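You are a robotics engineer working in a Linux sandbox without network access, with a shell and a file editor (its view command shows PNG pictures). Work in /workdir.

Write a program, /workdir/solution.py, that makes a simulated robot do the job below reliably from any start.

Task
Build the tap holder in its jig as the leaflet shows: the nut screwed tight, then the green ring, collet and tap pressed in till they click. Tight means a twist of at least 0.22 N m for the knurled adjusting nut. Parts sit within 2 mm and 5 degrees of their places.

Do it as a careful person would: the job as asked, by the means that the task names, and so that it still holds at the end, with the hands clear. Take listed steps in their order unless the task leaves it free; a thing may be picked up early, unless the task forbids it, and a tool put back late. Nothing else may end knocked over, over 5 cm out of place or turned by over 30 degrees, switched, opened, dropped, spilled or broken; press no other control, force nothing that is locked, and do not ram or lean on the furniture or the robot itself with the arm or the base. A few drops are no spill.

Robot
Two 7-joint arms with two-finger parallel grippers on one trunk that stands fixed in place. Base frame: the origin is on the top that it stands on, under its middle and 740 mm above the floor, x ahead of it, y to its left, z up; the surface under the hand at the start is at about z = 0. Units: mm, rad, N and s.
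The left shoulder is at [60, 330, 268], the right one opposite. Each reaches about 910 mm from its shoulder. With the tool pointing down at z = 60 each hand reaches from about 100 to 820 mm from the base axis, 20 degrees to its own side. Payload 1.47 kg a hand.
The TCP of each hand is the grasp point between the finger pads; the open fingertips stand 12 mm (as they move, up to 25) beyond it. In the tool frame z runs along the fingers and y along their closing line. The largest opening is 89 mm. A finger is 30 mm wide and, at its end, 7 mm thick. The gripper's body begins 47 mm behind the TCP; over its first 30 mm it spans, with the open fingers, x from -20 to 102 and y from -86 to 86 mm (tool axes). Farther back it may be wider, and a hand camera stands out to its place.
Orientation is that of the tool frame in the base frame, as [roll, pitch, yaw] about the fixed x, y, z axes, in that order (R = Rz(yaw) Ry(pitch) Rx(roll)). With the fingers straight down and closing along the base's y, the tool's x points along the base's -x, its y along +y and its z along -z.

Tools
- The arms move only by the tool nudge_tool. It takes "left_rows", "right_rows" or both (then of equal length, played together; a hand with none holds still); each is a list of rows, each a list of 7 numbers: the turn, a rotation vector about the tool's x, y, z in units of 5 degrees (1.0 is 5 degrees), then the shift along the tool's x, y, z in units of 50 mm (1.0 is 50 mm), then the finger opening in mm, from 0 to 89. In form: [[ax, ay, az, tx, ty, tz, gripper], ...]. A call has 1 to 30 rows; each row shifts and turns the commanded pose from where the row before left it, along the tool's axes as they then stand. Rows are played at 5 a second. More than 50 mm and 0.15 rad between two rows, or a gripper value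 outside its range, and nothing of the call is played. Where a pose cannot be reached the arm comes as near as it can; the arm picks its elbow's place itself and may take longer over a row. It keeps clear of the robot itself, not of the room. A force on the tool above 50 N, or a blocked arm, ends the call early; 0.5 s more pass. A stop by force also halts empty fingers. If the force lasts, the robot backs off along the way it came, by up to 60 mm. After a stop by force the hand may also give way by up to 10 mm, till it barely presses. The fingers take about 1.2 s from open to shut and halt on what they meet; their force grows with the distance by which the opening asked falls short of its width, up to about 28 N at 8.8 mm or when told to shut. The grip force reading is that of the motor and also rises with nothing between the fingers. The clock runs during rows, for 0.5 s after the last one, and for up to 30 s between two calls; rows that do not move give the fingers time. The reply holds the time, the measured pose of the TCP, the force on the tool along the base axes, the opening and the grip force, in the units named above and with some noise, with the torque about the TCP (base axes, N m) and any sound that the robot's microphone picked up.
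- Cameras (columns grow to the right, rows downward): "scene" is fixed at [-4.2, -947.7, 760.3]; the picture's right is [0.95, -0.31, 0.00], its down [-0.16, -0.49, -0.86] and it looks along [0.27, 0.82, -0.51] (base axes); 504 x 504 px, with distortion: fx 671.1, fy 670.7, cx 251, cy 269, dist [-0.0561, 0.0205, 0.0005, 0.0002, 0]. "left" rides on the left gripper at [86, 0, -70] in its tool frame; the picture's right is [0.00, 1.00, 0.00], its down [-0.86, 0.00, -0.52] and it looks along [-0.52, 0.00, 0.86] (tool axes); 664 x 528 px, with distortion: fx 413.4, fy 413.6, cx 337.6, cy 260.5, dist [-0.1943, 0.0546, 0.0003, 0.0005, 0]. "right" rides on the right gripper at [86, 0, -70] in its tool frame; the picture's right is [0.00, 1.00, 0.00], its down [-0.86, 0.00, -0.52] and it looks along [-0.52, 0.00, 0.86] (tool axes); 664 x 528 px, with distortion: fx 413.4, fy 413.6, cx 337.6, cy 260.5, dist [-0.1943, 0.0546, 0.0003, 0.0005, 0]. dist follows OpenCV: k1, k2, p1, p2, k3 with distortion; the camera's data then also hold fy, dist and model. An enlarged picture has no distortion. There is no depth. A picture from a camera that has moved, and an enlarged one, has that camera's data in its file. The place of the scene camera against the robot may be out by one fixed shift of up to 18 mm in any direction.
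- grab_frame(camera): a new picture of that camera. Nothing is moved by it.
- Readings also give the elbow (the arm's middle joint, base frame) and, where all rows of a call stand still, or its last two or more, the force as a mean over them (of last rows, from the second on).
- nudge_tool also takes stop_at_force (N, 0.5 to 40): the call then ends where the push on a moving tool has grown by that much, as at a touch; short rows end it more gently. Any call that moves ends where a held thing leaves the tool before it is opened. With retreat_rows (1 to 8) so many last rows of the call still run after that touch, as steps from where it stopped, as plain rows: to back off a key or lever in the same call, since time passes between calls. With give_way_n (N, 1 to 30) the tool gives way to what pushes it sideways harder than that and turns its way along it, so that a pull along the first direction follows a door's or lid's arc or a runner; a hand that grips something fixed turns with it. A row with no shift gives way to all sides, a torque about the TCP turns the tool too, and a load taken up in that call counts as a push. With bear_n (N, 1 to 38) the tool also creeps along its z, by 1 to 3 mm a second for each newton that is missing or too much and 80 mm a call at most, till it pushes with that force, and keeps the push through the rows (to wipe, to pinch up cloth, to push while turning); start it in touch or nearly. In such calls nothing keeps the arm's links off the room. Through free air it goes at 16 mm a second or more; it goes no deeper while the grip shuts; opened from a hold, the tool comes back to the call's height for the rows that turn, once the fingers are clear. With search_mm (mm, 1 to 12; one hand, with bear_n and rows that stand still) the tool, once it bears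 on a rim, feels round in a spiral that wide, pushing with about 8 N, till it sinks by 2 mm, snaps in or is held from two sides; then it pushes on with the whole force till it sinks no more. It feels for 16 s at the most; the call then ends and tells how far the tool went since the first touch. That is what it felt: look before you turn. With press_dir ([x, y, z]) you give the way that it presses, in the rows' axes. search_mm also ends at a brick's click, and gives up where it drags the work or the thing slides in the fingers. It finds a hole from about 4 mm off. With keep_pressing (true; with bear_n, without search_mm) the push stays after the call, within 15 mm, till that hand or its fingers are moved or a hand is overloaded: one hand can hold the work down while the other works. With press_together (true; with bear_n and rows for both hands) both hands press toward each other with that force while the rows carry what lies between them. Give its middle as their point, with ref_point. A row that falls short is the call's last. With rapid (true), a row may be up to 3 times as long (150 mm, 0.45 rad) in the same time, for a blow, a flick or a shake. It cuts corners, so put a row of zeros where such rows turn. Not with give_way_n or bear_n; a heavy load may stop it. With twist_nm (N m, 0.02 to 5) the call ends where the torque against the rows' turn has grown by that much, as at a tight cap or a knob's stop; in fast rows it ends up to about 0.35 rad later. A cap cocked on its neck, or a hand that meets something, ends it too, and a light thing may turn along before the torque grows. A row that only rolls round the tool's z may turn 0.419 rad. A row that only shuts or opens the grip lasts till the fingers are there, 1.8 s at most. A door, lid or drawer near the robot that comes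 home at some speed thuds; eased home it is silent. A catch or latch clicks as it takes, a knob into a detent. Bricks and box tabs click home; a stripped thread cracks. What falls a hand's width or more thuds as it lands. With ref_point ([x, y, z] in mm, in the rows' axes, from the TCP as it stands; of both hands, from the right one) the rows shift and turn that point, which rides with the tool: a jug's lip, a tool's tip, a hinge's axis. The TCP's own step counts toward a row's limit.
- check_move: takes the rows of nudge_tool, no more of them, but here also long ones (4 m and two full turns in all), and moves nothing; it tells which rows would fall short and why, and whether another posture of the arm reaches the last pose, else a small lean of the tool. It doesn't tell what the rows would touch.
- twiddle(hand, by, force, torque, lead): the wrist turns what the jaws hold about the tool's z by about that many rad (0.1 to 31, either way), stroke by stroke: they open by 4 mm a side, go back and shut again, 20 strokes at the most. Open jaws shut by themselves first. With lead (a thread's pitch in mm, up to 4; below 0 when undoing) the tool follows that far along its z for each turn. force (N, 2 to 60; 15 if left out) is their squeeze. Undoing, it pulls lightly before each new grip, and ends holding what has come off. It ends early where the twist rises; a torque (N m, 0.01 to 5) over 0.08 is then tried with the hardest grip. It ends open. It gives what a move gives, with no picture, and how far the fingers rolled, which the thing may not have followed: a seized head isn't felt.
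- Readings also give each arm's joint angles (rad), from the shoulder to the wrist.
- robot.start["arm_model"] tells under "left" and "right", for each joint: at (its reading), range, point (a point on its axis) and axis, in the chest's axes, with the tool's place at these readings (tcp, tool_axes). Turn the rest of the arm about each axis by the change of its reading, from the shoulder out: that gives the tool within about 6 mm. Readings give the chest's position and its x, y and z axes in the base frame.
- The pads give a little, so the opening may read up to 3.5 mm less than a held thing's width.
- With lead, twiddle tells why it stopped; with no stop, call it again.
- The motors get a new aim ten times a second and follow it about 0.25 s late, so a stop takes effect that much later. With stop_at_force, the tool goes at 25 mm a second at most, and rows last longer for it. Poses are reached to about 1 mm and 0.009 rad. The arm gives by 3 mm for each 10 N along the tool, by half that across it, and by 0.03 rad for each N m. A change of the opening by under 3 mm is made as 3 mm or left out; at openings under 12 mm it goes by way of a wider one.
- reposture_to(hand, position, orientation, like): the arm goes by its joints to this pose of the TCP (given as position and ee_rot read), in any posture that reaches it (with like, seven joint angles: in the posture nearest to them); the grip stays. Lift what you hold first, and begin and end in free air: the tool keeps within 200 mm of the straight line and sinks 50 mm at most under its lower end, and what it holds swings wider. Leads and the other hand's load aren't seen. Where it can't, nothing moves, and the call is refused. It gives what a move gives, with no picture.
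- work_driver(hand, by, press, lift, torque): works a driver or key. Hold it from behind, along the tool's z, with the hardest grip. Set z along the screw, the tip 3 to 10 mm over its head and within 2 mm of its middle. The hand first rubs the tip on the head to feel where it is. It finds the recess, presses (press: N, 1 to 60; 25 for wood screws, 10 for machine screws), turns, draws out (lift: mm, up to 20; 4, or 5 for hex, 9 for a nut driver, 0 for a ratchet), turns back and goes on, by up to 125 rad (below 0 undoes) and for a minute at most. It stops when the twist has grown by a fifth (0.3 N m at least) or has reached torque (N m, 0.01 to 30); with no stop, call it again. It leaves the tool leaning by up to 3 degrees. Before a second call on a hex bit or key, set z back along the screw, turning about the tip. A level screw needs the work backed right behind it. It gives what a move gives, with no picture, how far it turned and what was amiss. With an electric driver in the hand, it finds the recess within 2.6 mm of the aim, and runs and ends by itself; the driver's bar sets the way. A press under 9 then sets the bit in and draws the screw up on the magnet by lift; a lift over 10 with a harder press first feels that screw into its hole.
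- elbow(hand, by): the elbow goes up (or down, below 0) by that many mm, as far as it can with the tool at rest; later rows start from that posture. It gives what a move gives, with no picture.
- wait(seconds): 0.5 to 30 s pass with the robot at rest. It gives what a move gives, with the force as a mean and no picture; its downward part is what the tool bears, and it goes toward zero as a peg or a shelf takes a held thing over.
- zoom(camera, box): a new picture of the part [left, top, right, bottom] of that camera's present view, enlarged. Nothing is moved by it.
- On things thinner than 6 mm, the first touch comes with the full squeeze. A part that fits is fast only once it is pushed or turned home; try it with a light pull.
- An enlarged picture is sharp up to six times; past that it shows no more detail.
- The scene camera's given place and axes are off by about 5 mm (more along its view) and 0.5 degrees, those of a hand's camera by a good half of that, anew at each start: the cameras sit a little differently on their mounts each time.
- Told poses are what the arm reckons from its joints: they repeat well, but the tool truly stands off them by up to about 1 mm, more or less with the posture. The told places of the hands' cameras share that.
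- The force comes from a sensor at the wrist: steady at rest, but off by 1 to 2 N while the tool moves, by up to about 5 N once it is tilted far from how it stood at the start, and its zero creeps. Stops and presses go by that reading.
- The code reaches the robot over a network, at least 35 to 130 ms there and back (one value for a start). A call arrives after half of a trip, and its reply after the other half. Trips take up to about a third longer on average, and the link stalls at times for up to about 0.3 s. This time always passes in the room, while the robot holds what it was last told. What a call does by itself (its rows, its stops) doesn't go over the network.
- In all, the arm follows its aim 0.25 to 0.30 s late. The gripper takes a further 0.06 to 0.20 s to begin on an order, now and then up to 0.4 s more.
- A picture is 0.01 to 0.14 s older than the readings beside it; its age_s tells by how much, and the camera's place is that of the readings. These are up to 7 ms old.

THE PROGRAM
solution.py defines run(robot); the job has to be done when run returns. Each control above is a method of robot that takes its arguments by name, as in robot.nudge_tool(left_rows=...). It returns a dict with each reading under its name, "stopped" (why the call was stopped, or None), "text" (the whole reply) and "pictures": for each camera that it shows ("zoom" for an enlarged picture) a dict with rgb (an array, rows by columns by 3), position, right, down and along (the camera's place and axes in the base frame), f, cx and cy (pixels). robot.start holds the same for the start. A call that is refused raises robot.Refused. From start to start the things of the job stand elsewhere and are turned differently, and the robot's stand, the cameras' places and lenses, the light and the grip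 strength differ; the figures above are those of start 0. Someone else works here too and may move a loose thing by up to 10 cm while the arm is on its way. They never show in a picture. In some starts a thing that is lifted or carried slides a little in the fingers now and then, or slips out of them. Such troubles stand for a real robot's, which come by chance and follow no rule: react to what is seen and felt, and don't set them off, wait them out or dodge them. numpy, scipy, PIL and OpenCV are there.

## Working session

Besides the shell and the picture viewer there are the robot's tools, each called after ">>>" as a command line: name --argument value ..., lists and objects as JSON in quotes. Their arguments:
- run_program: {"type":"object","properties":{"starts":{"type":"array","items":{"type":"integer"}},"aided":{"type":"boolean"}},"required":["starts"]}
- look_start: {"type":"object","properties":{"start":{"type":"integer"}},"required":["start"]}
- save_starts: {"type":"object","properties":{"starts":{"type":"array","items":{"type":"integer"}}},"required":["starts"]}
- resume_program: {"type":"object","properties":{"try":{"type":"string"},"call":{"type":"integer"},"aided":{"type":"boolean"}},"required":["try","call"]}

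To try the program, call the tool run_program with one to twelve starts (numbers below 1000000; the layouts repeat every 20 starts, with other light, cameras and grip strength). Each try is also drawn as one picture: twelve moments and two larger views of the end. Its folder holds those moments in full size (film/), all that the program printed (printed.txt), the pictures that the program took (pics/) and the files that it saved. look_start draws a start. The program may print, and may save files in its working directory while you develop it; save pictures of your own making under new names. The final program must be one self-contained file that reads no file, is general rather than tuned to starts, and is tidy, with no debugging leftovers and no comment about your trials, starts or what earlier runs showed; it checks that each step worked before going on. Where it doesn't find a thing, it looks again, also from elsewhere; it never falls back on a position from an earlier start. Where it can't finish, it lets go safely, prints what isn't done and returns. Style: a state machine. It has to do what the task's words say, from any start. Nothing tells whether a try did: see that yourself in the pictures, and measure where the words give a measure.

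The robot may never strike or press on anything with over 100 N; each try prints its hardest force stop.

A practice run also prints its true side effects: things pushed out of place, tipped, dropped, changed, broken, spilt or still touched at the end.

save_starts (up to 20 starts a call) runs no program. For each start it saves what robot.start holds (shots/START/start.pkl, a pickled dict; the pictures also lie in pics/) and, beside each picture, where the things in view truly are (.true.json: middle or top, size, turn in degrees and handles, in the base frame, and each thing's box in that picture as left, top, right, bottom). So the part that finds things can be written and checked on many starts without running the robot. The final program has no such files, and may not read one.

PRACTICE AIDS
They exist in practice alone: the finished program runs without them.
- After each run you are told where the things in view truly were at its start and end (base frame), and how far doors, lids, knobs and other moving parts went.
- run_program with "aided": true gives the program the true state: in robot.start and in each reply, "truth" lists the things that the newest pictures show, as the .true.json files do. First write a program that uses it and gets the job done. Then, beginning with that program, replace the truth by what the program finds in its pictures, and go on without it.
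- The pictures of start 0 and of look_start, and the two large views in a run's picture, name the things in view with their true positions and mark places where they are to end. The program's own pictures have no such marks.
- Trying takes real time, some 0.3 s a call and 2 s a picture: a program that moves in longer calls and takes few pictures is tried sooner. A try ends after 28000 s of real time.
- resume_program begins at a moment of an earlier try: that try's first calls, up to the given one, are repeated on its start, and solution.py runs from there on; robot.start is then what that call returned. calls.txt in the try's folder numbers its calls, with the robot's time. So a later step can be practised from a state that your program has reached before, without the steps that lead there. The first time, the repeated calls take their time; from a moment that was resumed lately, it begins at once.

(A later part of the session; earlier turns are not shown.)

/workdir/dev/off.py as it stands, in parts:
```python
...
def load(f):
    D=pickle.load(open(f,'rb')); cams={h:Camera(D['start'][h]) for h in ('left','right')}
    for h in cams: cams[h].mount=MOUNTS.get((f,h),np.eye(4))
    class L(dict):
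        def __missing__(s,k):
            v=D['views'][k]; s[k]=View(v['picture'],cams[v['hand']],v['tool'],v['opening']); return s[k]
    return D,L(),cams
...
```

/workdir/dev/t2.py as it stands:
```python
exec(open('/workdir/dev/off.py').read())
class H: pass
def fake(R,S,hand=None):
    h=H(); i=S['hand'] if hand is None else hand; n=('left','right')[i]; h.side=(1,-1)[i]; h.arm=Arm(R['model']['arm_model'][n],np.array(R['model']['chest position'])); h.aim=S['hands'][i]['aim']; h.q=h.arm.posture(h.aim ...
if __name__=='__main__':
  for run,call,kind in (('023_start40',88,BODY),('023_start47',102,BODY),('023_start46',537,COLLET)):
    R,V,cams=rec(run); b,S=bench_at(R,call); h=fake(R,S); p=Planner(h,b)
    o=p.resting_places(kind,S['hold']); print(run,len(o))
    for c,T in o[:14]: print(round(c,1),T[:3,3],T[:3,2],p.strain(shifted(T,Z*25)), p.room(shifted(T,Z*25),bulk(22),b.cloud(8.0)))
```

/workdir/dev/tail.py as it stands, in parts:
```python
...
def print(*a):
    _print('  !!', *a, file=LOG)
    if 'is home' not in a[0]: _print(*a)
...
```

```bash
cd /workdir && cat src/30_vision*; cat dev/ed.py dev/off.py dev/t_why.py dev/t_grasp.py dev/build.py
```

```text
# ---------------------------------------------------------------- seeing

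LENS = frame(np.array([[0, 1, 0], [-0.8563, 0, -0.5165], [-0.5165, 0, 0.8563]]).T, (86, 0, -70))

# Tints as log(red / green) and log(blue / green), taken from grey.
TINTS = {MAT: (-0.24, -0.10), COPPER: (0.38, -0.27), GOLD: (0.22, -0.71), RED: (1.05, -0.07),
         BLUE: (-0.47, 0.54), GREEN: (-0.74, -0.43)}


def tint_and_light(rgb):
    c = np.log(np.asarray(rgb, np.float32) + 6)
    return c[..., ::2] - c[..., 1:2], c.mean(-1)


def ramp(x, zero, one):
    return np.clip((x - zero) / (one - zero), 0, 1)


def gradients(rgb):
    """The edge strength of each pixel, and the same as a complex number at twice the edge's angle."""
    image = cv2.GaussianBlur(np.sqrt(rgb.astype(np.float32) / 255), (0, 0), 0.6)
    slope = (cv2.Sobel(image, -1, 1, 0) + 1j * cv2.Sobel(image, -1, 0, 1)) / 8
    return (abs(slope) ** 2).sum(-1), -(slope ** 2).sum(-1)


class Camera:
    """A hand's camera: its lens, how it truly sits on its mount, and its colour cast."""

    def __init__(self, picture):
        self.f, self.centre = picture["f"], np.array([picture["cx"], picture["cy"]])
        self.size, self.barrel = np.array(picture["rgb"].shape[1::-1]), picture["dist"][0]
        self.mount = np.eye(4)
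        tint, light = tint_and_light(cv2.blur(picture["rgb"], (5, 5)))
        on_mat = tint.mean(-1) < -0.11
        self.grey, self.light = np.median(tint[on_mat], 0) - TINTS[MAT], np.median(light[on_mat])

    def box(self, tool, target, radius):
        if target is None:
            return [0, 0, *self.size.tolist()]
        p = apply(np.linalg.inv(tool @ LENS @ self.mount), target)
        u = p[:2] / p[2]
        half = np.minimum(self.f * radius / p[2] * self.size / self.size[1], self.size / 2)
        middle = np.clip(self.centre + self.f * u * (1 + self.barrel * min(u @ u, 0.6)), half, self.size - half)
        return np.r_[middle - half, middle + half].round().astype(int).tolist()

    def colours(self, rgb):
        """How well each pixel goes with each colour, from 0 to 1."""
        tint, light = tint_and_light(rgb)
        tint, maps = tint - self.grey, {}
        for colour, pure in TINTS.items():
            strength = np.clip(tint @ pure / np.dot(pure, pure), 0.75, 1.3 if colour == MAT else 1.7)
            miss = np.linalg.norm(tint - strength[..., None] * pure, axis=-1)
            maps[colour] = ramp(miss / (0.05 + 0.16 * np.linalg.norm(pure)), 1.6, 0.8)
        on_mat = maps[MAT] > 0.9
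        light = light - (np.median(light[on_mat]) if on_mat.mean() > 0.1 else self.light)
        grey = ramp(np.linalg.norm(tint, axis=-1), 0.28, 0.16) * (1 - maps[MAT])
        maps[PALE] = grey * ramp(light, 0.2, 0.45)
        maps[STEEL] = grey * ramp(light, -1.2, -0.7) * (1 - 0.7 * maps[PALE])
        maps[SHINY] = grey
        maps[DARK] = ramp(light, -0.3, -0.8) * ramp(np.linalg.norm(tint, axis=-1), 0.4, 0.25) * (1 - maps[MAT])
        return np.float32([maps[colour] for colour in sorted(maps)])


class View:
    """One picture from a hand, and what it tells about shapes in given poses."""

    def __init__(self, picture, camera, tool, opening):
        axes = np.array([picture["right"], picture["down"], picture["along"]]).T
        self.told = frame(Rotation.from_matrix(axes).as_matrix(), picture["position"])
        self.camera, self.tool, self.opening, self.rgb = camera, tool, opening, picture["rgb"]
        self.f, self.centre = picture["f"], np.array([picture["cx"], picture["cy"]])
        self.size = np.array(self.rgb.shape[1::-1])
        strength, edge = gradients(self.rgb)
        self.edge = np.dstack([edge.real, edge.imag]).astype(np.float32)
        self.faint = max(12 * np.median(strength), 4e-5)
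        self.fingers = np.zeros(self.rgb.shape[:2], np.float32)
        for block in fingers(opening + 2, opening - 1)[:6]:
            cv2.fillConvexPoly(self.fingers, self.outline(apply(tool, block.corners())), 1)
        self.colours_count = self.edges_count = 1 - self.fingers
        self.streaks_count, self.scaled = False, {}

    @property
    def pose(self):
        return self.told @ self.camera.mount

    @property
    def eye(self):
        return self.pose[:3, 3]

    def project(self, points):
        p = (points - self.eye) @ self.pose[:3, :3]
        return p[..., :2] / np.maximum(p[..., 2:], 5) * self.f + self.centre

    def outline(self, points):
        return cv2.convexHull(self.project(points).clip(-3000, 3000).astype(np.int32))

    def apart_from(self, things, colour):
        """This view, less what could be taken for a part of the colour. On a low flat top of such a colour,
        the colour counts only where there are edges."""
        known, rims, tops = np.zeros((3, *self.fingers.shape), np.float32)
        for thing in things:
            band = 3 + int((2 + 0.02 * thing.shape.size) * self.f / np.linalg.norm(thing.centre - self.eye))
            for solid in thing.shape.solids:
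                if colour in (solid.colour, SHINY) or thing.shape in (LEAFLET, TRUNK):
                    points = apply(thing.pose, np.vstack(list(solid.surface(12.0))))
                    outline, low = self.outline(points), points[:, 2].max() < 10.1
                    cv2.fillConvexPoly(tops if low else known, outline, 1)
                    cv2.polylines(rims if low else known, [outline], True, 1, band)
        view = copy(self)
        view.edges_count, view.scaled = self.edges_count * (1 - known) * (1 - rims), {}
        busy = cv2.GaussianBlur(np.linalg.norm(self.edge, axis=-1) * view.edges_count, (0, 0), 5)
        view.colours_count = self.colours_count * (1 - known) * np.where(tops + rims, ramp(busy, 2e-4, 1.2e-3), 1)
        return view

    def with_streaks(self):
        """This view, with polished steel told by its streaks; close up, it mirrors the mat as much as it is grey."""
        view = copy(self)
        view.streaks_count, view.scaled = True, {}
        return view

    def bearings(self, points, tangents):
        """The directions of edges in the picture, as complex numbers."""
        return unit(self.project(points + 0.01 * tangents) - self.project(points)) @ (1, 1j)

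    def shows(self, points, screens=()):
        """Whether each point is in the picture, and neither behind a finger nor behind one of the screens."""
        pixel = self.project(points)
        column, row = pixel.clip(0, self.size - 1).astype(int).T
        past_fingers = (abs(apply(np.linalg.inv(self.tool), points)[:, 1]) < self.opening / 2 + 0.3) | (
            self.fingers[row, column] == 0)
        shown = ((pixel > 3) & (pixel < self.size - 4)).all(1) & past_fingers
        for thing in screens:
            shown[shown] = ~thing.hides(points[shown], self.eye)
        return shown

    def maps(self, grain, place):
        """The picture's scale, edge directions and colours, coarse enough for errors of `grain` at the place."""
        depth = max((place - self.eye) @ self.pose[:3, 2], 50)
        level_of_detail = min(round(3 * np.log2(2.5 / grain * depth / self.f)), 0)
        if level_of_detail not in self.scaled:
            scale = 2 ** (level_of_detail / 3)
            rgb = cv2.resize(self.rgb, None, fx=scale, fy=scale, interpolation=cv2.INTER_AREA)
            colours_count, edges_count = (cv2.resize(mask, rgb.shape[1::-1], interpolation=cv2.INTER_NEAREST)
                                          for mask in (self.colours_count, self.edges_count))
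            colours, (strength, edge) = self.camera.colours(rgb), gradients(rgb)
            if self.streaks_count:
                busy = ramp(cv2.GaussianBlur(strength, (0, 0), 2), 2e-4, 1.5e-3)
                colours[SHINY] = np.maximum(0.4 * colours[SHINY], busy * (0.7 + 0.3 * colours[SHINY]))
            strength, real, imag = (cv2.GaussianBlur(a, (0, 0), 1.0) for a in (strength, edge.real, edge.imag))
            directions = np.float32([real, imag] / (strength + 1.2e-4))
            layers = np.vstack([colours * colours_count, directions * edges_count])
            self.scaled[level_of_detail] = scale, np.pad(layers, ((0, 0), (1, 1), (1, 1)))
        return self.scaled[level_of_detail]

    def sampler(self, places, offsets, grain):
        """A function that reads layers of the maps at each offset from each place."""
        scale, layers = self.maps(grain, places.mean(0))
        rows, columns = layers.shape[1:]
        lens = self.pose[:3, :3] @ np.array([[self.f * scale, 0, 0], [0, self.f * scale, 0],
                                             [*(self.centre + 0.5) * scale + 1, 1]])
        a, b = np.float32((places - self.eye) @ lens).T, np.float32(offsets @ lens).T
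        near = 1 / np.maximum(a[2, :, None] + b[2], 5)
        column = ((a[0, :, None] + b[0]) * near).clip(0, columns - 1).astype(np.int32)
        row = ((a[1, :, None] + b[1]) * near).clip(0, rows - 1).astype(np.int32)
        at = row * columns + column
        return lambda layer, which: layers.take(at[:, which] + np.int32(layer) * (rows * columns))

    def score(self, shape, attitude, places, grain):
        """How well the picture goes with the shape in this attitude at each of the places."""
        place, R = places.mean(0), attitude[:3, :3]
        eye = (self.eye - place - attitude[:3, 3]) @ R - shape.middle
        bearing = heading(eye) if shape.round else round(heading(eye) * 3) / 3
        marks = shape.marks(0 if shape.round else bearing, round(np.arcsin(unit(eye)[2]) * 12) / 12,
                            1.5 ** round(np.log(np.linalg.norm(eye)) / np.log(1.5)))
        if shape.round:
            R = R @ turn(Z, bearing)
        points, tangents, patches, colours = marks
        offsets, count = np.vstack([points, patches]) @ R.T + attitude[:3, 3], len(points)
        doubled = self.bearings(place + offsets[:count], tangents @ R.T) ** 2 / count
        read = self.sampler(places, offsets, grain)
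        edges = read(-2, slice(count)) @ doubled.real + read(-1, slice(count)) @ doubled.imag
        return edges + 0.4 * read(colours, slice(count, None)).mean(1)

    def tinted(self, colour, places, radius):
        """The share of the picture round each place that has this colour."""
        around = grid(*[np.linspace(-radius, radius, 7)] * 2, [0])
        return self.sampler(places, around, 2.5)(colour, slice(None)).mean(1)

    def match(self, points, tangents, reach):
        """Looks across each edge of a shape for edges in the picture. Gives, in mm at the point: the
        direction across, the distances to the best few edges, their strengths, and a pixel's size."""
        pixel, across = self.project(points), self.bearings(points, tangents) * 1j
        grain = (points - self.eye) @ self.pose[:3, 2] / self.f
        steps = span(-1, 1, 0.5 / (reach / grain.mean() + 2.5)) * (reach / grain.mean() + 2.5)
        path = (pixel @ (1, 1j))[:, None] + across[:, None] * steps
        edge = cv2.remap(self.edge, np.float32(path.real), np.float32(path.imag), cv2.INTER_CUBIC) @ (1, 1j)
        along = np.maximum((edge * -across[:, None].conj() ** 2).real, 0)
        power = along ** 3 / (abs(edge) ** 2 + 1e-18)
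        before, here, after = power[:, :-2], power[:, 1:-1], power[:, 2:]
        peaks = np.where((here >= before) & (here > after), here / (here + self.faint), 0)
        exact = steps[1:-1] + (steps[1] - steps[0]) * np.clip(
            (after - before) / (4 * here - 2 * before - 2 * after + 1e-12), -0.5, 0.5)
        best = np.argsort(-peaks * np.exp(-(steps[1:-1] / steps[-1]) ** 2), 1)[:, :6]
        normal = np.c_[across.real, across.imag]
        inward = np.c_[normal, -(normal * (pixel - self.centre)).sum(1) / self.f] @ self.pose[:3, :3].T
        return inward, np.take_along_axis(exact, best, 1) * grain[:, None], np.take_along_axis(peaks, best, 1), grain


@dataclass(eq=False)
class Thing:
    """A shape in a pose, and how well the pictures went with that."""
    shape: Shape
    pose: np.ndarray
    outline: float = 0.0
    colour: float = 0.0

    @property
    def quality(self):
        return lead_over_chance(self) + 0.4 * self.colour

    @property
    def centre(self):
        return apply(self.pose, self.shape.middle)

    @property
    def axis(self):
        return self.pose[:3, 2]

    def cloud(self, step):
        return apply(self.pose, self.shape.cloud(step))

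    def hides(self, points, eye):
        own = np.linalg.inv(self.pose)
        return self.shape.hides(apply(own, points), apply(own, eye))


def search(views, shape, attitudes, places, grain):
    """For each attitude and each cell of the places, the pose that goes best with the views, after its score."""
    if not len(places):
        return
    cell = 0.3 * min(np.linalg.norm(view.eye - places.mean(0)) for view in views)
    cells = np.unique(((places - places.min(0)) // cell) @ (1, 100, 10000), return_inverse=True)[1]
    for spots in (places[cells == i] for i in range(cells.max() + 1)):
        shown = np.array([view.shows(spots + attitudes[0][:3, 3]) for view in views])
        for attitude in attitudes if shown.any() else ():
            score = sum(view.score(shape, attitude, spots, grain) * s for view, s in zip(views, shown) if s.any())
            score = score / (shown.sum(0) + 0.3)
            yield score.max(), shifted(attitude, spots[score.argmax()])


def best_few(shape, scored, count):
    """The poses with the best scores, of those that differ from each other."""
    poses, probes = [], np.array([[0, 0, 0], [0, 0, shape.size], [shape.size / 2 * (not shape.round), 0, 0]])
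    for _, pose in sorted(scored, key=lambda s: -s[0])[:400]:
        if all(abs(apply(pose, probes) - apply(other, probes)).max() > shape.size * 0.3 for other in poses):
            poses.append(pose)
    return poses[:count]


def showing(views, place):
    return [view for view in views if view.shows(place[None])[0]]


def nudged(origin, axes, change):
    return shifted(about(origin, turn(axes @ change[3:], 1.0)), axes @ change[:3])


def align(views, shape, pose, spread, reach, axes=np.eye(3), screens=()):
    """Fits the shape's edges to those in the views. `spread` tells how far the pose may be out, in three
    shifts and three turns along the axes."""
    thing, total = Thing(shape, pose), np.zeros(6)
    for stage in (1.0, 0.6, 0.3):
        parts, outlines = [], []
        for view in views:
            points, tangents = shape.edges(apply(np.linalg.inv(thing.pose), view.eye), 300)
            worth = np.where(abs(tangents[:, 2]) > 0.9, shape.stoutness, 1)
            points, tangents = apply(thing.pose, points), tangents @ thing.pose[:3, :3].T
            shown = view.shows(points, screens)
            outlines.append(max(worth[shown].sum(), 0.6 * worth.sum()))
            if shown.sum() > 10:
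                inward, gaps, strengths, grain = view.match(points[shown], tangents[shown], reach * stage)
                levers = np.c_[inward @ axes, np.cross(points[shown] - thing.centre, inward) @ axes]
                fine = np.maximum(0.7 * grain, shape.rough + 0.09 * (len(views) > 1))
                parts.append((levers * spread, gaps, strengths, fine, worth[shown]))
        if not parts:
            return thing
        rows, gaps, strengths, fine, worth = map(np.concatenate, zip(*parts))
        change = np.zeros(6)
        for share in np.linspace(0.6, 0.25 if stage > 0.5 else 0.0, 6):
            width = np.maximum(reach * stage * share, fine)
            pull = strengths * np.exp(-0.5 * ((gaps - (rows @ change)[:, None]) / width[:, None]) ** 2)
            weight = pull.sum(1) / (pull.sum(1) + 0.25) / width ** 2 / 4
            wanted = (pull * gaps).sum(1) / (pull.sum(1) + 1e-9)
            change = np.linalg.solve(rows.T @ (rows * weight[:, None]) + np.eye(6),
                                     rows.T @ (weight * wanted) - total)
        total += change
        pull = strengths * np.exp(-0.5 * ((gaps - (rows @ change)[:, None]) / (1.5 * fine[:, None])) ** 2)
        thing = Thing(shape, nudged(thing.centre, axes, change * spread) @ thing.pose,
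                      pull.max(1) @ worth / sum(outlines))
    thing.colour = np.mean([colour_share(view, thing, screens) for view in views])
    return thing


def colour_share(view, thing, screens):
    """How well the thing's faces have their colours in the view."""
    points, colours = thing.shape.patches(apply(np.linalg.inv(thing.pose), view.eye), 80)
    points = apply(thing.pose, points)
    shown = view.shows(points, screens)
    if not shown.any():
        return 0.0
    place = thing.centre[None]
    return view.sampler(place, points[shown] - place, 1.0)(colours[shown], slice(None)).mean()


def lead_over_chance(thing):
    """How much more of a thing's outline shows than chance would give; bare steel is easily mistaken."""
    steel = {COLLET.shape: 0.55, DRIVE_RING.shape: 0.33 + 0.27 * ramp(abs(thing.axis[2]), 0.99, 0.8)}
    return thing.outline - steel.get(thing.shape, 0.42)


def is_sure(thing):
    return thing is not None and lead_over_chance(thing) > 0 and thing.colour > (0.2 if thing.outline > 0.62 else 0.35)


def fit_mount(views, thing):
    """Sets the camera's mount so that its views agree on where a level thing stands; gives the thing."""
    probes, seen = some(12, thing.shape.cloud(10.0))[0], {}
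    for view in views:
        fit = align([view], thing.shape, thing.pose, [8, 8, 4, 0.01, 0.01, 0.05], 12)
        fit = align([view], thing.shape, fit.pose, [2, 2, 3, 0.01, 0.01, 0.02], 3)
        if is_sure(fit):
            seen[view] = view.project(apply(fit.pose, probes))
    if len(seen) < 4:
        return None

    def placed(change):
        views[0].camera.mount = nudged(np.zeros(3), np.eye(3), change[:6] * np.repeat([2.5, 0.005], 3))
        return Thing(thing.shape, thing.pose @ flat(*change[6:8], 0, change[8]))

    def misfit(change):
        points = apply(placed(change).pose, probes)
        return np.r_[change[:6], np.ravel([(view.project(points) - pixels) / view.f / 0.006
                                           for view, pixels in seen.items()])]

    return placed(least_squares(misfit, np.zeros(9), loss="soft_l1").x)
def sub(f,a,b):
    import glob
    f=glob.glob('/workdir/src/%s*'%f)[0] if f.isdigit() else f
    s=open(f).read(); assert s.count(a)==1,(f,s.count(a),a); open(f,'w').write(s.replace(a,b))
def cut(f,a,z,b):
    """replace from the start of a up to (not including) z"""
    import glob
    f=glob.glob('/workdir/src/%s*'%f)[0] if f.isdigit() else f
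    s=open(f).read(); assert s.count(a)==1,(f,s.count(a),a); i=s.index(a); j=s.index(z,i+1) if z else len(s); open(f,'w').write(s[:i]+b+s[j:])
import glob,pickle,time,sys,os
os.environ['OMP_NUM_THREADS']=os.environ['OPENBLAS_NUM_THREADS']='1'
for f in sorted(glob.glob('/workdir/src/*.py')): exec(compile(open(f).read(),f,'exec'))
from PIL import Image
np.set_printoptions(precision=2,suppress=True,linewidth=200)
MOUNTS=pickle.load(open('/workdir/dev/mounts.pkl','rb'))
def load(f):
    D=pickle.load(open(f,'rb')); cams={h:Camera(D['start'][h]) for h in ('left','right')}
    for h in cams: cams[h].mount=MOUNTS.get((f,h),np.eye(4))
    class L(dict):
        def __missing__(s,k):
            v=D['views'][k]; s[k]=View(v['picture'],cams[v['hand']],v['tool'],v['opening']); return s[k]
    return D,L(),cams
def overlay(v,things,label=''):
    im=v.rgb.copy()
    for t in things:
        p,_=t.shape.edges(apply(np.linalg.inv(t.pose),v.eye),300 if t.shape.size*v.f/np.linalg.norm(t.centre-v.eye)>120 else 60); p=apply(t.pose,p); p=p[v.shows(p)]
        for a,b in v.project(p): cv2.circle(im,(int(a*16),int(b*16)),14,(255,0,255),-1,cv2.LINE_AA,4)
    cv2.putText(im,label,(5,20),0,.6,(255,255,0),2); return im[:524,:660]
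def sheet(ims,cols,out='/workdir/view/a.png',width=1980):
    ims=[cv2.resize(i,(660,524)) for i in ims]
    while len(ims)%cols: ims.append(ims[0]*0)
    M=np.vstack([np.hstack(ims[i:i+cols]) for i in range(0,len(ims),cols)]); k=min(1,width/M.shape[1])
    Image.fromarray(cv2.resize(M,None,fx=k,fy=k,interpolation=cv2.INTER_AREA)).save(out)
KINDS={'holder body':BODY,'friction disc':FRICTION_DISC,'drive ring':DRIVE_RING,'pressure plate':PRESSURE_PLATE,'wave spring':WAVE_SPRING,'slip washer':SLIP_WASHER,'knurled adjusting nut':NUT,'size ring':GREEN_RING,'tap collet':COLLET,'machine tap':TAP}
FILES=sorted(glob.glob('/workdir/runs/01[67]_*/data.pkl'))

def true_pose(t):
    k=KINDS[t['name']]; c=np.array(t['centre'],float); H=k.shape.height
    if t['tilt']==0: return flat(c[0],c[1],t['foot_top_z'][0])
def samples(name):
    for f in FILES:
        D,V,cams=load(f)
        for k,d in D['views'].items():
            if k.startswith('hover') and 'fine'+k[5:] in D['views']:
                tr=min((t for t in D['truth'] if t['name'] in KINDS and t['name'].split()[-1]==k.split('_')[1]),key=lambda t:np.linalg.norm(d['tool'][:2,3]-t['centre'][:2]))
                if tr['name']==name: yield f[23:25],tr,V[k],V['fine'+k[5:]],V['near'+k[5:]]

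def rec(prefix):
    f=sorted(glob.glob('/workdir/runs/%s*/rec.pkl'%prefix))[0]
    R=pickle.load(open(f,'rb')); cams={h:Camera(R['start'][h]) for h in ('left','right')}
    for h in cams: cams[h].mount=R['mounts'][h]
    class L(dict):
        def __missing__(s,k):
            v=R['views'][k]; s[k]=View(dict(v['picture'],rgb=cv2.imdecode(v['picture']['rgb'],1)),cams[v['hand']],v['tool'],v['opening']); return s[k]
    return R,L(),cams
SHAPES=[k.shape for k in PLAINEST_FIRST]+[JIG,LEAFLET,TRUNK]+[b.bare for b in BOARDS]
NAMED={k.name:k.shape for k in PLAINEST_FIRST}; NAMED.update(jig=JIG,shaft=SHAFT_END)
def bench_at(R,call):
    S=R['marks'][call]; th=lambda t:Thing(SHAPES[t[0]],*t[1:]); b=Bench()
    b.furniture={SHAPES[t[0]]:th(t) for t in S['furniture']}; b.loose=list(map(th,S['loose'])); b.built=list(map(th,S['built'])); return b,S
exec(open('/workdir/dev/t2.py').read().split("if __name__")[0])
run,call=sys.argv[1].split(':'); R,V,cams=rec(run); b,S=bench_at(R,int(call)); h=fake(R,S); part=b.loose[S['part']]; p=Planner(h,b)
kind=KIND_OF[part.shape]; axis=part.axis; pose=frame(turn(Z,heading(axis))@turn(Y,angle_between(axis,Z)),part.centre-axis*part.shape.middle[2])
c=b.cloud(4.0,part); c=c[np.linalg.norm(c-part.centre,axis=1)<160]
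for grip in kind.grips:
    own=kind.shape.cloud(4.0); cloud=np.vstack([c,apply(pose,own[np.hypot(*own.T[:2])>grip.width/2+1])])
    costs,poses=holds(kind,grip); res=[]
    for a in deg(np.arange(0,360,10)):
        for cost,hold in zip(costs,poses):
            tool=pose@flat(0,0,0,a)@np.linalg.inv(hold)
            if -tool[2,2]<np.cos(STEEPEST) or abs(tool[2,1])>.4: continue
            low,high=bulk(grip.width+7,grip.width); pts=(cloud-tool[:3,3])@tool[:3,:3]; keep=((pts>low.min(0)-5)&(pts<high.max(0)+5)).all(1); pts=pts[keep]
            g=np.maximum(low[:,None]-pts,pts-high[:,None]).max(2); i,j=np.unravel_index(g.argmin(),g.shape)
            res.append((g.min(),cost,np.degrees(lean_of(hold)),tool[2,1],i,cloud[keep][j],hold[:3,3]))
    for r in sorted(res,key=lambda r:-r[0])[:5]: print(grip.width,'room %.1f cost %.1f lean %.0f roll %.2f block %d'%r[:5],*r[5:])
exec(open('/workdir/dev/t2.py').read().split("if __name__")[0])
def short(T): return '%s z%s x%s'%(T[:3,3].round(0),T[:3,2],T[:3,0])
for a in sys.argv[1:]:
    run,call=a.split(':'); R,V,cams=rec(run)
    call=int(call) if call else max(c for c,m in R['marks'].items() if m['state']=='GRASP')
    b,S=bench_at(R,call); h=fake(R,S); part=b.loose[S['part']]; failed=[]; print(run,call,KIND_OF[part.shape].name,part.centre,part.axis)
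    if h.q is None: h.q=np.zeros(7)
    for _ in range(3):
        t=time.time(); p=Planner(h,b); g=p.grasp(part,failed)
        if g is None: print('  none'); break
        failed.append(g.tool); print('  cost %.1f lean %.0f w %.0f open %.0f'%(g.cost,np.degrees(lean_of(g.hold)),g.grip.width,g.opening),short(g.tool),'cramp %.1f strain %.1f t%.0f'%(p.cramp(g.tool,bulk(g.opening)),p.strain(g.tool),time.time()-t))
"""build.py [final] [stop=expr] [resume=rundir:call]"""
import glob,sys,pickle
src=''.join(open(f).read() for f in sorted(glob.glob('/workdir/src/*.py')))
A=dict(a.split('=',1) if '=' in a else (a,1) for a in sys.argv[1:])
if 'final' not in A:
    opt=''
    if 'stop' in A: opt+='def STOP(job, state): return %s\n'%A['stop']
    if 'resume' in A:
        d,c=A['resume'].split(':'); R=pickle.load(open(glob.glob('/workdir/runs/%s*/rec.pkl'%d)[0],'rb'))
        st={h:dict(p,rgb=p['rgb']) for h,p in R['start'].items()}
        pickle.dump(dict(start=st,call=int(c),mark=R['marks'][int(c)]),open('/workdir/dev/resume.pkl','wb'))
        import zlib,base64
        opt+='import zlib,base64\nRESUME=zlib.decompress(base64.b64decode(%r))\n'%base64.b64encode(zlib.compress(open('/workdir/dev/resume.pkl','rb').read()))
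    if 'extra' in A: opt+=open(A['extra']).read()
    src+=open('/workdir/dev/tail.py').read().replace('#OPTIONS',opt)
open('/workdir/solution.py','w').write(src); compile(src,'s','exec'); print(len(src.split('\n')),'lines')
```

```bash
cd /workdir && cat runs/028_start80/printed.txt | head -60; cat dev/lg.sh dev/v.py; cat dev/tail.py; python3 dev/t_why.py 028_start80:616
```

```text
the holder body isn't where it seemed to be
the body's dogs didn't find the slots
the collet isn't where it seemed to be
#!/bin/bash
# lg.sh run 'from' 'to' : compact part of the log
f=$(ls -d /workdir/runs/$1* | head -1)/log.txt
sed -n "/$2/,/$3/p" $f | grep -v "^    look " | sed -e 's/stopped in row \([0-9]*\) ([a-z]* hand): the force.*/STOP\1/' -e "s/{'stop_at_force': \([0-9.]*\)}/f\1/" -e 's/ Tz -\?0\.0[0-4]\?\b//' -e 's/\[ */[/g' -e 's/  */ /g' -e 's/ nudge//' -e 's/ [0-9]*s \([lr]\) / \1 /' -e 's/ q7 -\?[0-9.]*//' | cut -c1-${W:-175} | head -${N:-200}
"""v.py run views... : sheet of recorded views with the fits made in them"""
exec(open('/workdir/dev/off.py').read())
R,V,cams=rec(sys.argv[1]); ims=[]
plain='plain' in sys.argv
for n in [int(a) for a in sys.argv[2:] if a.lstrip('-').isdigit()]:
    last={}
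    for vs,name,pose,o in R['fits']:
        if n in vs: last[name]=Thing(NAMED[name],pose)
    ims.append(overlay(V[n],[] if plain else last.values(),'%d %s'%(n,R['views'][n]['state'])))
sheet(ims,min(len(ims),3) if len(ims)!=4 else 2)


# ================= development only: logging and recording
import pickle, time, traceback
np.set_printoptions(precision=2, suppress=True, linewidth=200)
LOG = open('log.txt', 'w', buffering=1)
_print = print
def print(*a):
    _print('  !!', *a, file=LOG)
    if 'is home' not in a[0]: _print(*a)
def log(*a):
    _print(*a, file=LOG)
REC = dict(views=[], fits=[])
CLOCK = [0.0]; TRUTH = {}
_look, _call, _align = Hand.look, Hand.call, align
def _short(T): return '%s r%s' % (T[:3, 3].round(1), np.degrees(Rotation.from_matrix(T[:3, :3] @ DOWN).as_euler('xyz')).round(1))
def look(self, *a):
    v = _look(self, *a); v.n = len(REC['views'])
    REC['views'].append(dict(picture=dict(v.picture, rgb=cv2.imencode('.png', v.rgb)[1]), hand=self.name, tool=v.tool, opening=v.opening, state=JOB.now, truth=self.robot.last.get('truth'), mount=self.camera.mount))
    log('    look', v.n, self.name); return v
Hand.look = look
def call(self, control, aim=None, **k):
    try: _call(self, control, aim, **k)
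    finally:
        if aim is not None and not self.stopped:
            off = self.pose[:3, 3] - aim[:3, 3]; REC.setdefault('offs', []).append((self.name, self.robot.n, aim, self.pose, self.q, control, len(k.get(self.name + '_rows', [])), 'stop_at_force' in k))
            if np.linalg.norm(off) > 2.5: log('      OFF', off.round(1), 'q', self.q, repr(self.robot.last['text'][-200:]) if np.linalg.norm(off) > 3 else '')
Hand.call = call
_vi = View.__init__
def vi(self, picture, *a):
    _vi(self, picture, *a); self.picture = picture
View.__init__ = vi
class Spy:
    def __init__(s, r): s.r = r; s.n = 0; s.last = {}; s.start = r.start; s.Refused = r.Refused
    def __getattr__(s, k):
        f = getattr(s.r, k)
        def g(**a):
            try: o = f(**a)
            except s.r.Refused as e:
                log('    REFUSED', k, str(e)[:150]); raise
            s.n += 1; s.last = o
            if k == 'check_move':
                if 'fall short' in o['text']: log('    check:', o['text'][:170])
            elif k != 'zoom':
                h = a.get('hand') or ('left' if 'left_rows' in a else 'right'); CLOCK[0] = o['clock']
                T = frame(Rotation.from_euler('xyz', o[h + '_ee_rot']).as_matrix(), o[h + '_position'])
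                extra = {x: y for x, y in a.items() if not x.endswith('rows') and x not in ('hand', 'position', 'like', 'orientation')}
                more = ' | '.join(l for l in o['text'].split('\n') if not l.startswith(('clock', 'left', 'right', 'chest', 'stopped')))
                log('    #%d %.0fs %s %s n%d' % (s.n, o['clock'], h[0], k[:5], len(a.get(h + '_rows', []))), _short(T), 'w%.1f' % o[h + '_grip_width'], 'F', np.array(o[h + '_wrist_force']).round(1), 'Tz', o[h + '_torque'][2], 'q7 %.1f' % o[h + '_joint angles'][6], extra or '', (o['stopped'] or '')[:60], more[:150])
            return o
        return g
def _wrap(cls, name, show):
    f = getattr(cls, name)
    def g(self, *a, **k):
        t = time.process_time(); r = f(self, *a, **k)
        log('   ', name, show(self, a, r), 't%.1f' % (time.process_time() - t)); return r
    setattr(cls, name, g)
def _th(t):
    if t is None: return 'None'
    n = KIND_OF[t.shape].name if t.shape in KIND_OF else 'size%d' % t.shape.size
    return '%s %s ax%s (%.2f %.2f)' % (n, t.centre.round(1), t.axis.round(2), t.outline, t.colour)
def _note(views, t):
    if t is not None: REC['fits'].append(([v.n for v in views], KIND_OF[t.shape].name if t.shape in KIND_OF else 'jig' if t.shape is JIG else 'shaft', t.pose, t.outline))
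LASTFITS = []
def align(views, shape, pose, spread, reach, *a, **k):
    t = _align(views, shape, pose, spread, reach, *a, **k); LASTFITS.append(t)
    if k.get('screens') is not None and reach != 2.5:
        log('      fit', _th(t), 'moved', (t.centre - apply(pose, shape.middle)).round(2)); _note(views, t)
    return t
_wrap(Bench, 'make_out', lambda s, a, r: _th(r))
_wrap(Bench, 'spot', lambda s, a, r: a[0].name + ' ' + _th(r))
_wrap(Bench, 'take_stock', lambda s, a, r: '; '.join(_th(t) for t in s.loose if KIND_OF[t.shape] in a[1] and (t.outline < .6 or len(set(a[1])) == 1)))
_wrap(Bench, 'find_furniture', lambda s, a, r: '\n        '.join([''] + [_th(t) + ' yaw %.1f' % np.degrees(heading(t.pose[:3, 0])) for t in s.furniture.values()]))
_wrap(Planner, 'grasp', lambda s, a, r: r and '%s lean %.0f hold %s open %.0f w %.0f cost %.1f' % (_short(r.tool), np.degrees(lean_of(r.hold)), r.hold[:3, 3].round(1), r.opening, r.grip.width, r.cost))
_wrap(Planner, 'carry', lambda s, a, r: r)
_mh = Job.measure_hold
def mh(self, view):
    old = self.hold; LASTFITS.clear(); _mh(self, view); _note([view], Thing(self.kind.shape, view.tool @ self.hold))
    log('    hold', self.hold[:3, 3].round(2), self.hold[:3, 2].round(3), 'was', old[:3, 3].round(2), old[:3, 2].round(3), np.array([t.outline for t in LASTFITS]))
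Job.measure_hold = mh
_lu = Job.line_up
def lu(self):
    _lu(self); t = best_of(LASTFITS[-5:]); log('    mouth', _th(t), np.array([t.outline for t in LASTFITS[-5:]])); REC['fits'].append(([len(REC['views']) - 1], 'jig' if t.shape is JIG else 'shaft' if t.shape is SHAFT_END else 'collet', t.pose, t.outline))
Job.line_up = lu
for _s in State:
    if _s is not State.END:
        def _mk(f, nm):
            def g(self):
                self.now = nm + ' ' + (self.kind.name if self.steps else '')
                log('==', self.now, 'call', self.robot.n, 'clock %.0f' % CLOCK[0], 'tries', self.tries, 'real %.0f cpu %.0f' % (time.time() - T0, time.process_time()))
                REC.setdefault('marks', {})[self.robot.n] = _snapshot(self, nm)
                if STOP(self, nm): return State.END
                return f(self)
            return g
        setattr(Job, _s.name.lower(), _mk(getattr(Job, _s.name.lower()), _s.name))
SHAPES = [k.shape for k in PLAINEST_FIRST] + [JIG, LEAFLET, TRUNK] + [b.bare for b in BOARDS]
def _snapshot(j, nm):
    th = lambda t: (SHAPES.index(t.shape), t.pose, t.outline, t.colour)
    return dict(state=nm, steps=len(j.steps), hand=j.hands.index(j.hand), parked=[j.hands.index(h) for h in j.parked], hold=j.hold, axis=j.axis, grip=j.kind.grips.index(j.grip) if j.steps and j.grip in j.kind.grips else 0, part=j.bench.loose.index(j.part) if j.part in j.bench.loose else None,
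                furniture=[th(t) for t in j.bench.furniture.values()], loose=[th(t) for t in j.bench.loose], built=[th(t) for t in j.bench.built],
                hands=[dict(aim=h.aim, opening=h.opening, held_width=h.held_width, sounds=h.sounds, mount=h.camera.mount) for h in j.hands])
def STOP(job, state): return False
RESUME = None
T0 = time.time()
#OPTIONS
def run(robot):
    global JOB
    spy = Spy(robot); first = None
    if RESUME:
        R = pickle.loads(RESUME); spy.start = dict(robot.start, pictures=R['start']); spy.n = R['call']
    REC['start'] = {h: spy.start['pictures'][h] for h in ('left', 'right')}; REC['model'] = {k: v for k, v in spy.start.items() if k != 'pictures'}
    JOB = j = Job(spy)
    if RESUME:
        S = R['mark']; th = lambda t: Thing(SHAPES[t[0]], *t[1:])
        j.steps = LEAFLET_STEPS[-S['steps']:]; j.hand = j.hands[S['hand']]; j.parked = [j.hands[i] for i in S['parked']]; j.hold, j.axis = S["hold"], S["axis"]; j.grip = j.kind.grips[S.get("grip", 0)]; j.calibrated = list(j.hands); j.surveys = 1
        j.bench.furniture = {SHAPES[t[0]]: th(t) for t in S['furniture']}; j.bench.loose = list(map(th, S['loose'])); j.bench.built = list(map(th, S['built']))
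        j.part = None if S['part'] is None else j.bench.loose[S['part']]
        for h, d in zip(j.hands, S['hands']): h.camera.mount = d.pop('mount'); h.__dict__.update(d)
        real = Job.survey; done = []
        def once(self):
            if done: return real(self)
            done.append(1); return State[S['state']]
        Job.survey = once
    try: j.run()
    except Exception:
        log(traceback.format_exc()); _print(traceback.format_exc()[-600:])
    REC['mounts'] = {h.name: h.camera.mount for h in j.hands}; log('mounts', [(h.camera.mount[:3, 3], np.degrees(rotation_between(np.eye(4), h.camera.mount))) for h in j.hands])
    pickle.dump(REC, open('rec.pkl', 'wb'))
22.3 room 1.5 cost 20.8 lean 115 roll -0.34 block 0 [ 351.74 -183.94   10.  ] [-30.89   0.    13.74]
22.3 room 1.5 cost 20.8 lean 115 roll 0.34 block 1 [ 351.74 -183.94   10.  ] [30.89  0.   13.74]
22.3 room 1.2 cost 20.7 lean 130 roll -0.17 block 1 [ 346.85 -226.14   29.35] [-27.66   0.     8.67]
22.3 room 1.2 cost 20.7 lean 130 roll 0.17 block 0 [ 346.85 -226.14   29.35] [27.66  0.    8.67]
22.3 room 0.7 cost 19.5 lean 115 roll -0.34 block 0 [ 355.43 -185.33   10.  ] [-25.89   0.    13.74]
15.6 room 2.2 cost 23.6 lean 145 roll -0.17 block 1 [ 355.71 -199.16   31.62] [15.16  0.   16.06]
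15.6 room 2.2 cost 23.6 lean 145 roll 0.17 block 0 [ 355.71 -199.16   31.62] [-15.16   0.    16.06]
15.6 room 2.0 cost 22.9 lean 103 roll -0.17 block 3 [ 379.5  -174.08   25.  ] [-1.23  0.   21.41]
15.6 room 2.0 cost 22.9 lean 103 roll 0.17 block 2 [ 379.5  -174.08   25.  ] [ 1.23  0.   21.41]
15.6 room 1.7 cost 23.6 lean 130 roll 0.17 block 1 [ 357.76 -212.48   26.71] [-11.89   0.    19.65]
```

>>> look_start --start 0

```text
clock: 0.0
left_position: [452.1, 410.5, 319.4]
left_ee_rot: [3.142, 0.0, -3.14]
left_wrist_force: [0.0, 0.0, 0.0]
left_torque: [0.0, 0.0, 0.0]
left_grip_width: 88.9
left_grasp_force: 0.0
left_joint angles: [-1.288, -0.468, 0.874, 2.042, 0.358, 1.422, 2.618]
left_elbow: [70.0, 220.8, 544.9]
right_position: [386.1, -65.3, 293.1]
right_ee_rot: [3.142, 0.002, -3.142]
right_wrist_force: [0.0, 0.0, 0.0]
right_torque: [0.0, 0.0, 0.0]
right_grip_width: 88.9
right_grasp_force: 0.1
right_joint angles: [0.656, -0.199, 0.024, 2.066, 0.003, 1.274, -2.464]
right_elbow: [53.9, -333.2, 565.9]
chest position: [-0.0, -0.0, 268.0]
chest axes: [[1.0, 0.0, 0.0], [0.0, 1.0, 0.0], [0.0, 0.0, 1.0]]
pictures: runs/029_start0/pics/000_scene.png, runs/029_start0/pics/000_right.png, runs/029_start0/pics/000_left.png
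```

View /workdir/runs/029_start0/pics/000_right.png

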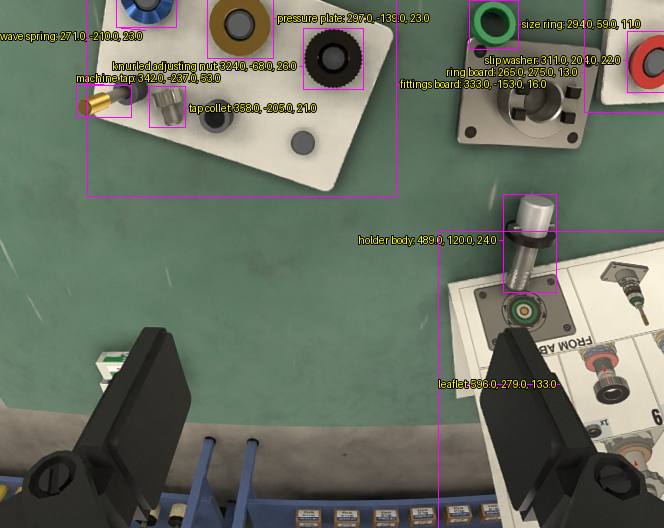

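```bash
cd /workdir && N=60 dev/lg.sh 028_start80 '== FIND collet' 'xxxx' | grep -v '#' | head -50
```

```text
== FIND collet call 590 clock 997 tries 1 real 1226 cpu 110
 fit collet [363.5 -209.5 21.5] ax[0.08 0.97 0.24] (0.31 1.00) moved [0.27 0.11 0.21]
 make_out None t1.4
 !! the collet isn't where it seemed to be
 spot collet collet [357.9 -202.7 19.3] ax[-0.99 -0.16 0.03] (0.58 0.99) t2.0
 take_stock collet [357.9 -202.7 19.3] ax[-0.99 -0.16 0.03] (0.58 0.99) t2.0
== FIND collet call 607 clock 1018 tries 2 real 1247 cpu 115
 fit collet [358.7 -202.5 21.1] ax[-0.99 -0.15 0.01] (0.72 0.99) moved [-0. 0. 0.01]
 make_out collet [358.7 -202.5 21.1] ax[-0.99 -0.15 0.01] (0.72 0.99) t1.2
 fit tap [342.5 -236.8 52.8] ax[-0. 0. 1.] (0.45 0.93) moved [0. -0.01 0.07]
 make_out tap [342.5 -236.8 52.8] ax[-0. 0. 1.] (0.45 0.93) t0.4
== GRASP collet call 616 clock 1028 tries 2 real 1259 cpu 117
 grasp None t12.9
== FIND collet call 616 clock 1028 tries 3 real 1273 cpu 130
 fit collet [358. -202.7 21.2] ax[-0.99 -0.16 0. ] (0.68 0.98) moved [0. -0. -0.01]
 make_out collet [358. -202.7 21.2] ax[-0.99 -0.16 0. ] (0.68 0.98) t1.2
 fit tap [341.6 -237. 52.4] ax[-0. -0. 1.] (0.75 0.91) moved [-0.03 0.02 -0.24]
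 make_out tap [341.6 -237. 52.4] ax[-0. -0. 1.] (0.75 0.91) t0.5
== GRASP collet call 628 clock 1061 tries 3 real 1295 cpu 132
 grasp None t11.3
== FIND collet call 628 clock 1061 tries 4 real 1307 cpu 143
 fit collet [358.5 -202.5 21.1] ax[-0.99 -0.15 0.01] (0.72 0.99) moved [0. -0. -0.01]
 make_out collet [358.5 -202.5 21.1] ax[-0.99 -0.15 0.01] (0.72 0.99) t1.3
 fit tap [342.3 -236.7 52.9] ax[0. 0. 1.] (0.47 0.92) moved [0. 0. 0.03]
 make_out tap [342.3 -236.7 52.9] ax[0. 0. 1.] (0.47 0.92) t0.3
== GRASP collet call 639 clock 1089 tries 4 real 1327 cpu 145
 grasp None t13.1
== FIND collet call 639 clock 1089 tries 5 real 1340 cpu 158
```

```bash
cd /workdir && python3 - <<'E'
import json,glob,numpy as np
for s in range(20):
    T={}
    for f in glob.glob(f'shots/{s}/pics/*.true.json'):
        d=json.load(open(f))
        for t in (d if isinstance(d,list) else d.get('things',[])): T.setdefault(t['name'],t)
    if s==0: print(T.get('tap collet'),T.get('fittings board'))
    fb=T.get('fittings board')
    out=[]
    for n in ('tap collet','machine tap','size ring','holder body'):
        t=T.get(n)
        if t and fb:
            c=np.array(t.get('centre') or t.get('middle') or t.get('top')); b=np.array(fb.get('centre') or fb.get('middle') or fb.get('top'))
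            out.append('%s %s d%.0f tilt %s'%(n.split()[-1],c.round(0),np.linalg.norm((c-b)[:2]),t.get('tilt')))
    print(s,' | '.join(out))
E
```

```text
{'name': 'tap collet', 'centre': [358.0, -205.0, 21.0], 'size': [22.0, 22.0, 29.0], 'yaw': 9.0, 'tilt': 90, 'foot_top_z': [10.0, 32.0], 'box': [318, 397, 339, 412]} {'name': 'fittings board', 'centre': [333.0, -153.0, 16.0], 'size': [230.0, 150.0, 32.0], 'yaw': -111.0, 'tilt': 0, 'foot_top_z': [0.0, 32.0], 'box': [255, 349, 353, 447]}
0 collet [ 358. -205.   21.] d58 tilt 90 | tap [ 342. -237.   53.] d84 tilt 0 | ring [294.  59.  11.] d216 tilt 22 | body [489. 120.  24.] d314 tilt 90
1 collet [ 204. -352.   11.] d201 tilt 90 | tap [ 404. -306.   53.] d85 tilt 0 | ring [ 352. -403.    5.] d172 tilt 0
2 
3 collet [256. -72.  21.] d110 tilt 90 | tap [ 324. -245.   53.] d85 tilt 0 | ring [227.  47.   5.] d232 tilt 0 | body [168. 168.  48.] d363 tilt 0
4 collet [ 233. -242.   11.] d110 tilt 90 | tap [ 378. -291.   53.] d85 tilt 0 | ring [ 486. -238.    5.] d148 tilt 0 | body [202. 169.  48.] d408 tilt 0
5 collet [ 365. -365.   11.] d195 tilt 90 | tap [ 256. -305.   53.] d85 tilt 0 | ring [ 405. -223.    5.] d174 tilt 0 | body [211. -32.  48.] d193 tilt 0
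6 collet [263. -45.  11.] d157 tilt 90 | tap [ 287. -276.   53.] d85 tilt 0 | ring [ 447. -195.    5.] d201 tilt 0 | body [398. 121.  48.] d356 tilt 0
7 collet [ 453. -193.   11.] d166 tilt 90 | tap [ 317. -322.   53.] d85 tilt 0 | ring [297. -58.  11.] d182 tilt 21 | body [486.  84.  22.] d377 tilt 103
8 collet [211.  17.  11.] d243 tilt 90 | tap [ 350. -278.   53.] d85 tilt 0 | ring [ 446. -295.    5.] d168 tilt 0 | body [425. 207.  48.] d433 tilt 0
9 collet [ 437. -416.   11.] d196 tilt 90 | tap [ 298. -399.   53.] d85 tilt 0 | ring [ 218. -153.    5.] d174 tilt 0 | body [479. 278.  48.] d635 tilt 0
10 tap [ 333. -308.   53.] d85 tilt 0 | body [371. 359.  48.] d588 tilt 0
11 collet [455. -53.  11.] d257 tilt 90 | tap [ 292. -233.   53.] d86 tilt 0 | ring [ 461. -112.    5.] d240 tilt 0 | body [366.  76.  48.] d286 tilt 0
12 collet [ 350. -151.   20.] d220 tilt 77 | tap [ 514. -407.   53.] d85 tilt 0 | ring [ 338. -234.    5.] d170 tilt 0 | body [ 234. -136.   48.] d312 tilt 0
13 collet [ 206. -369.   11.] d180 tilt 90 | tap [ 309. -242.   53.] d85 tilt 0 | ring [219. -75.  15.] d119 tilt 0 | body [151. 111.  48.] d316 tilt 0
14 collet [ 329. -320.   11.] d114 tilt 90 | tap [ 275. -309.   53.] d84 tilt 0 | ring [ 370. -149.   13.] d129 tilt 31 | body [204. 376.  48.] d604 tilt 0
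15 collet [284. -79.  10.] d153 tilt 78 | tap [ 336. -285.   53.] d85 tilt 0 | ring [ 470. -283.    5.] d207 tilt 0 | body [216. 149.  48.] d384 tilt 0
16 collet [456. -15.  11.] d286 tilt 90 | tap [ 254. -259.   53.] d85 tilt 0 | ring [ 244. -312.   10.] d134 tilt 19 | body [247. 388.  48.] d569 tilt 0
17 collet [453. -18.  11.] d237 tilt 90 | tap [ 460. -332.   53.] d85 tilt 0 | ring [392. -47.  15.] d210 tilt 0 | body [121. 189.  48.] d538 tilt 0
18 collet [ 324. -338.   11.] d137 tilt 90 | tap [ 324. -281.   53.] d86 tilt 0 | ring [ 363. -265.   13.] d103 tilt 32 | body [236. -39.  48.] d176 tilt 0
19 collet [175. -37.  11.] d189 tilt 90 | tap [ 336. -258.   53.] d85 tilt 0 | ring [390. -12.   5.] d198 tilt 0 | body [142. 171.  48.] d387 tilt 0
```

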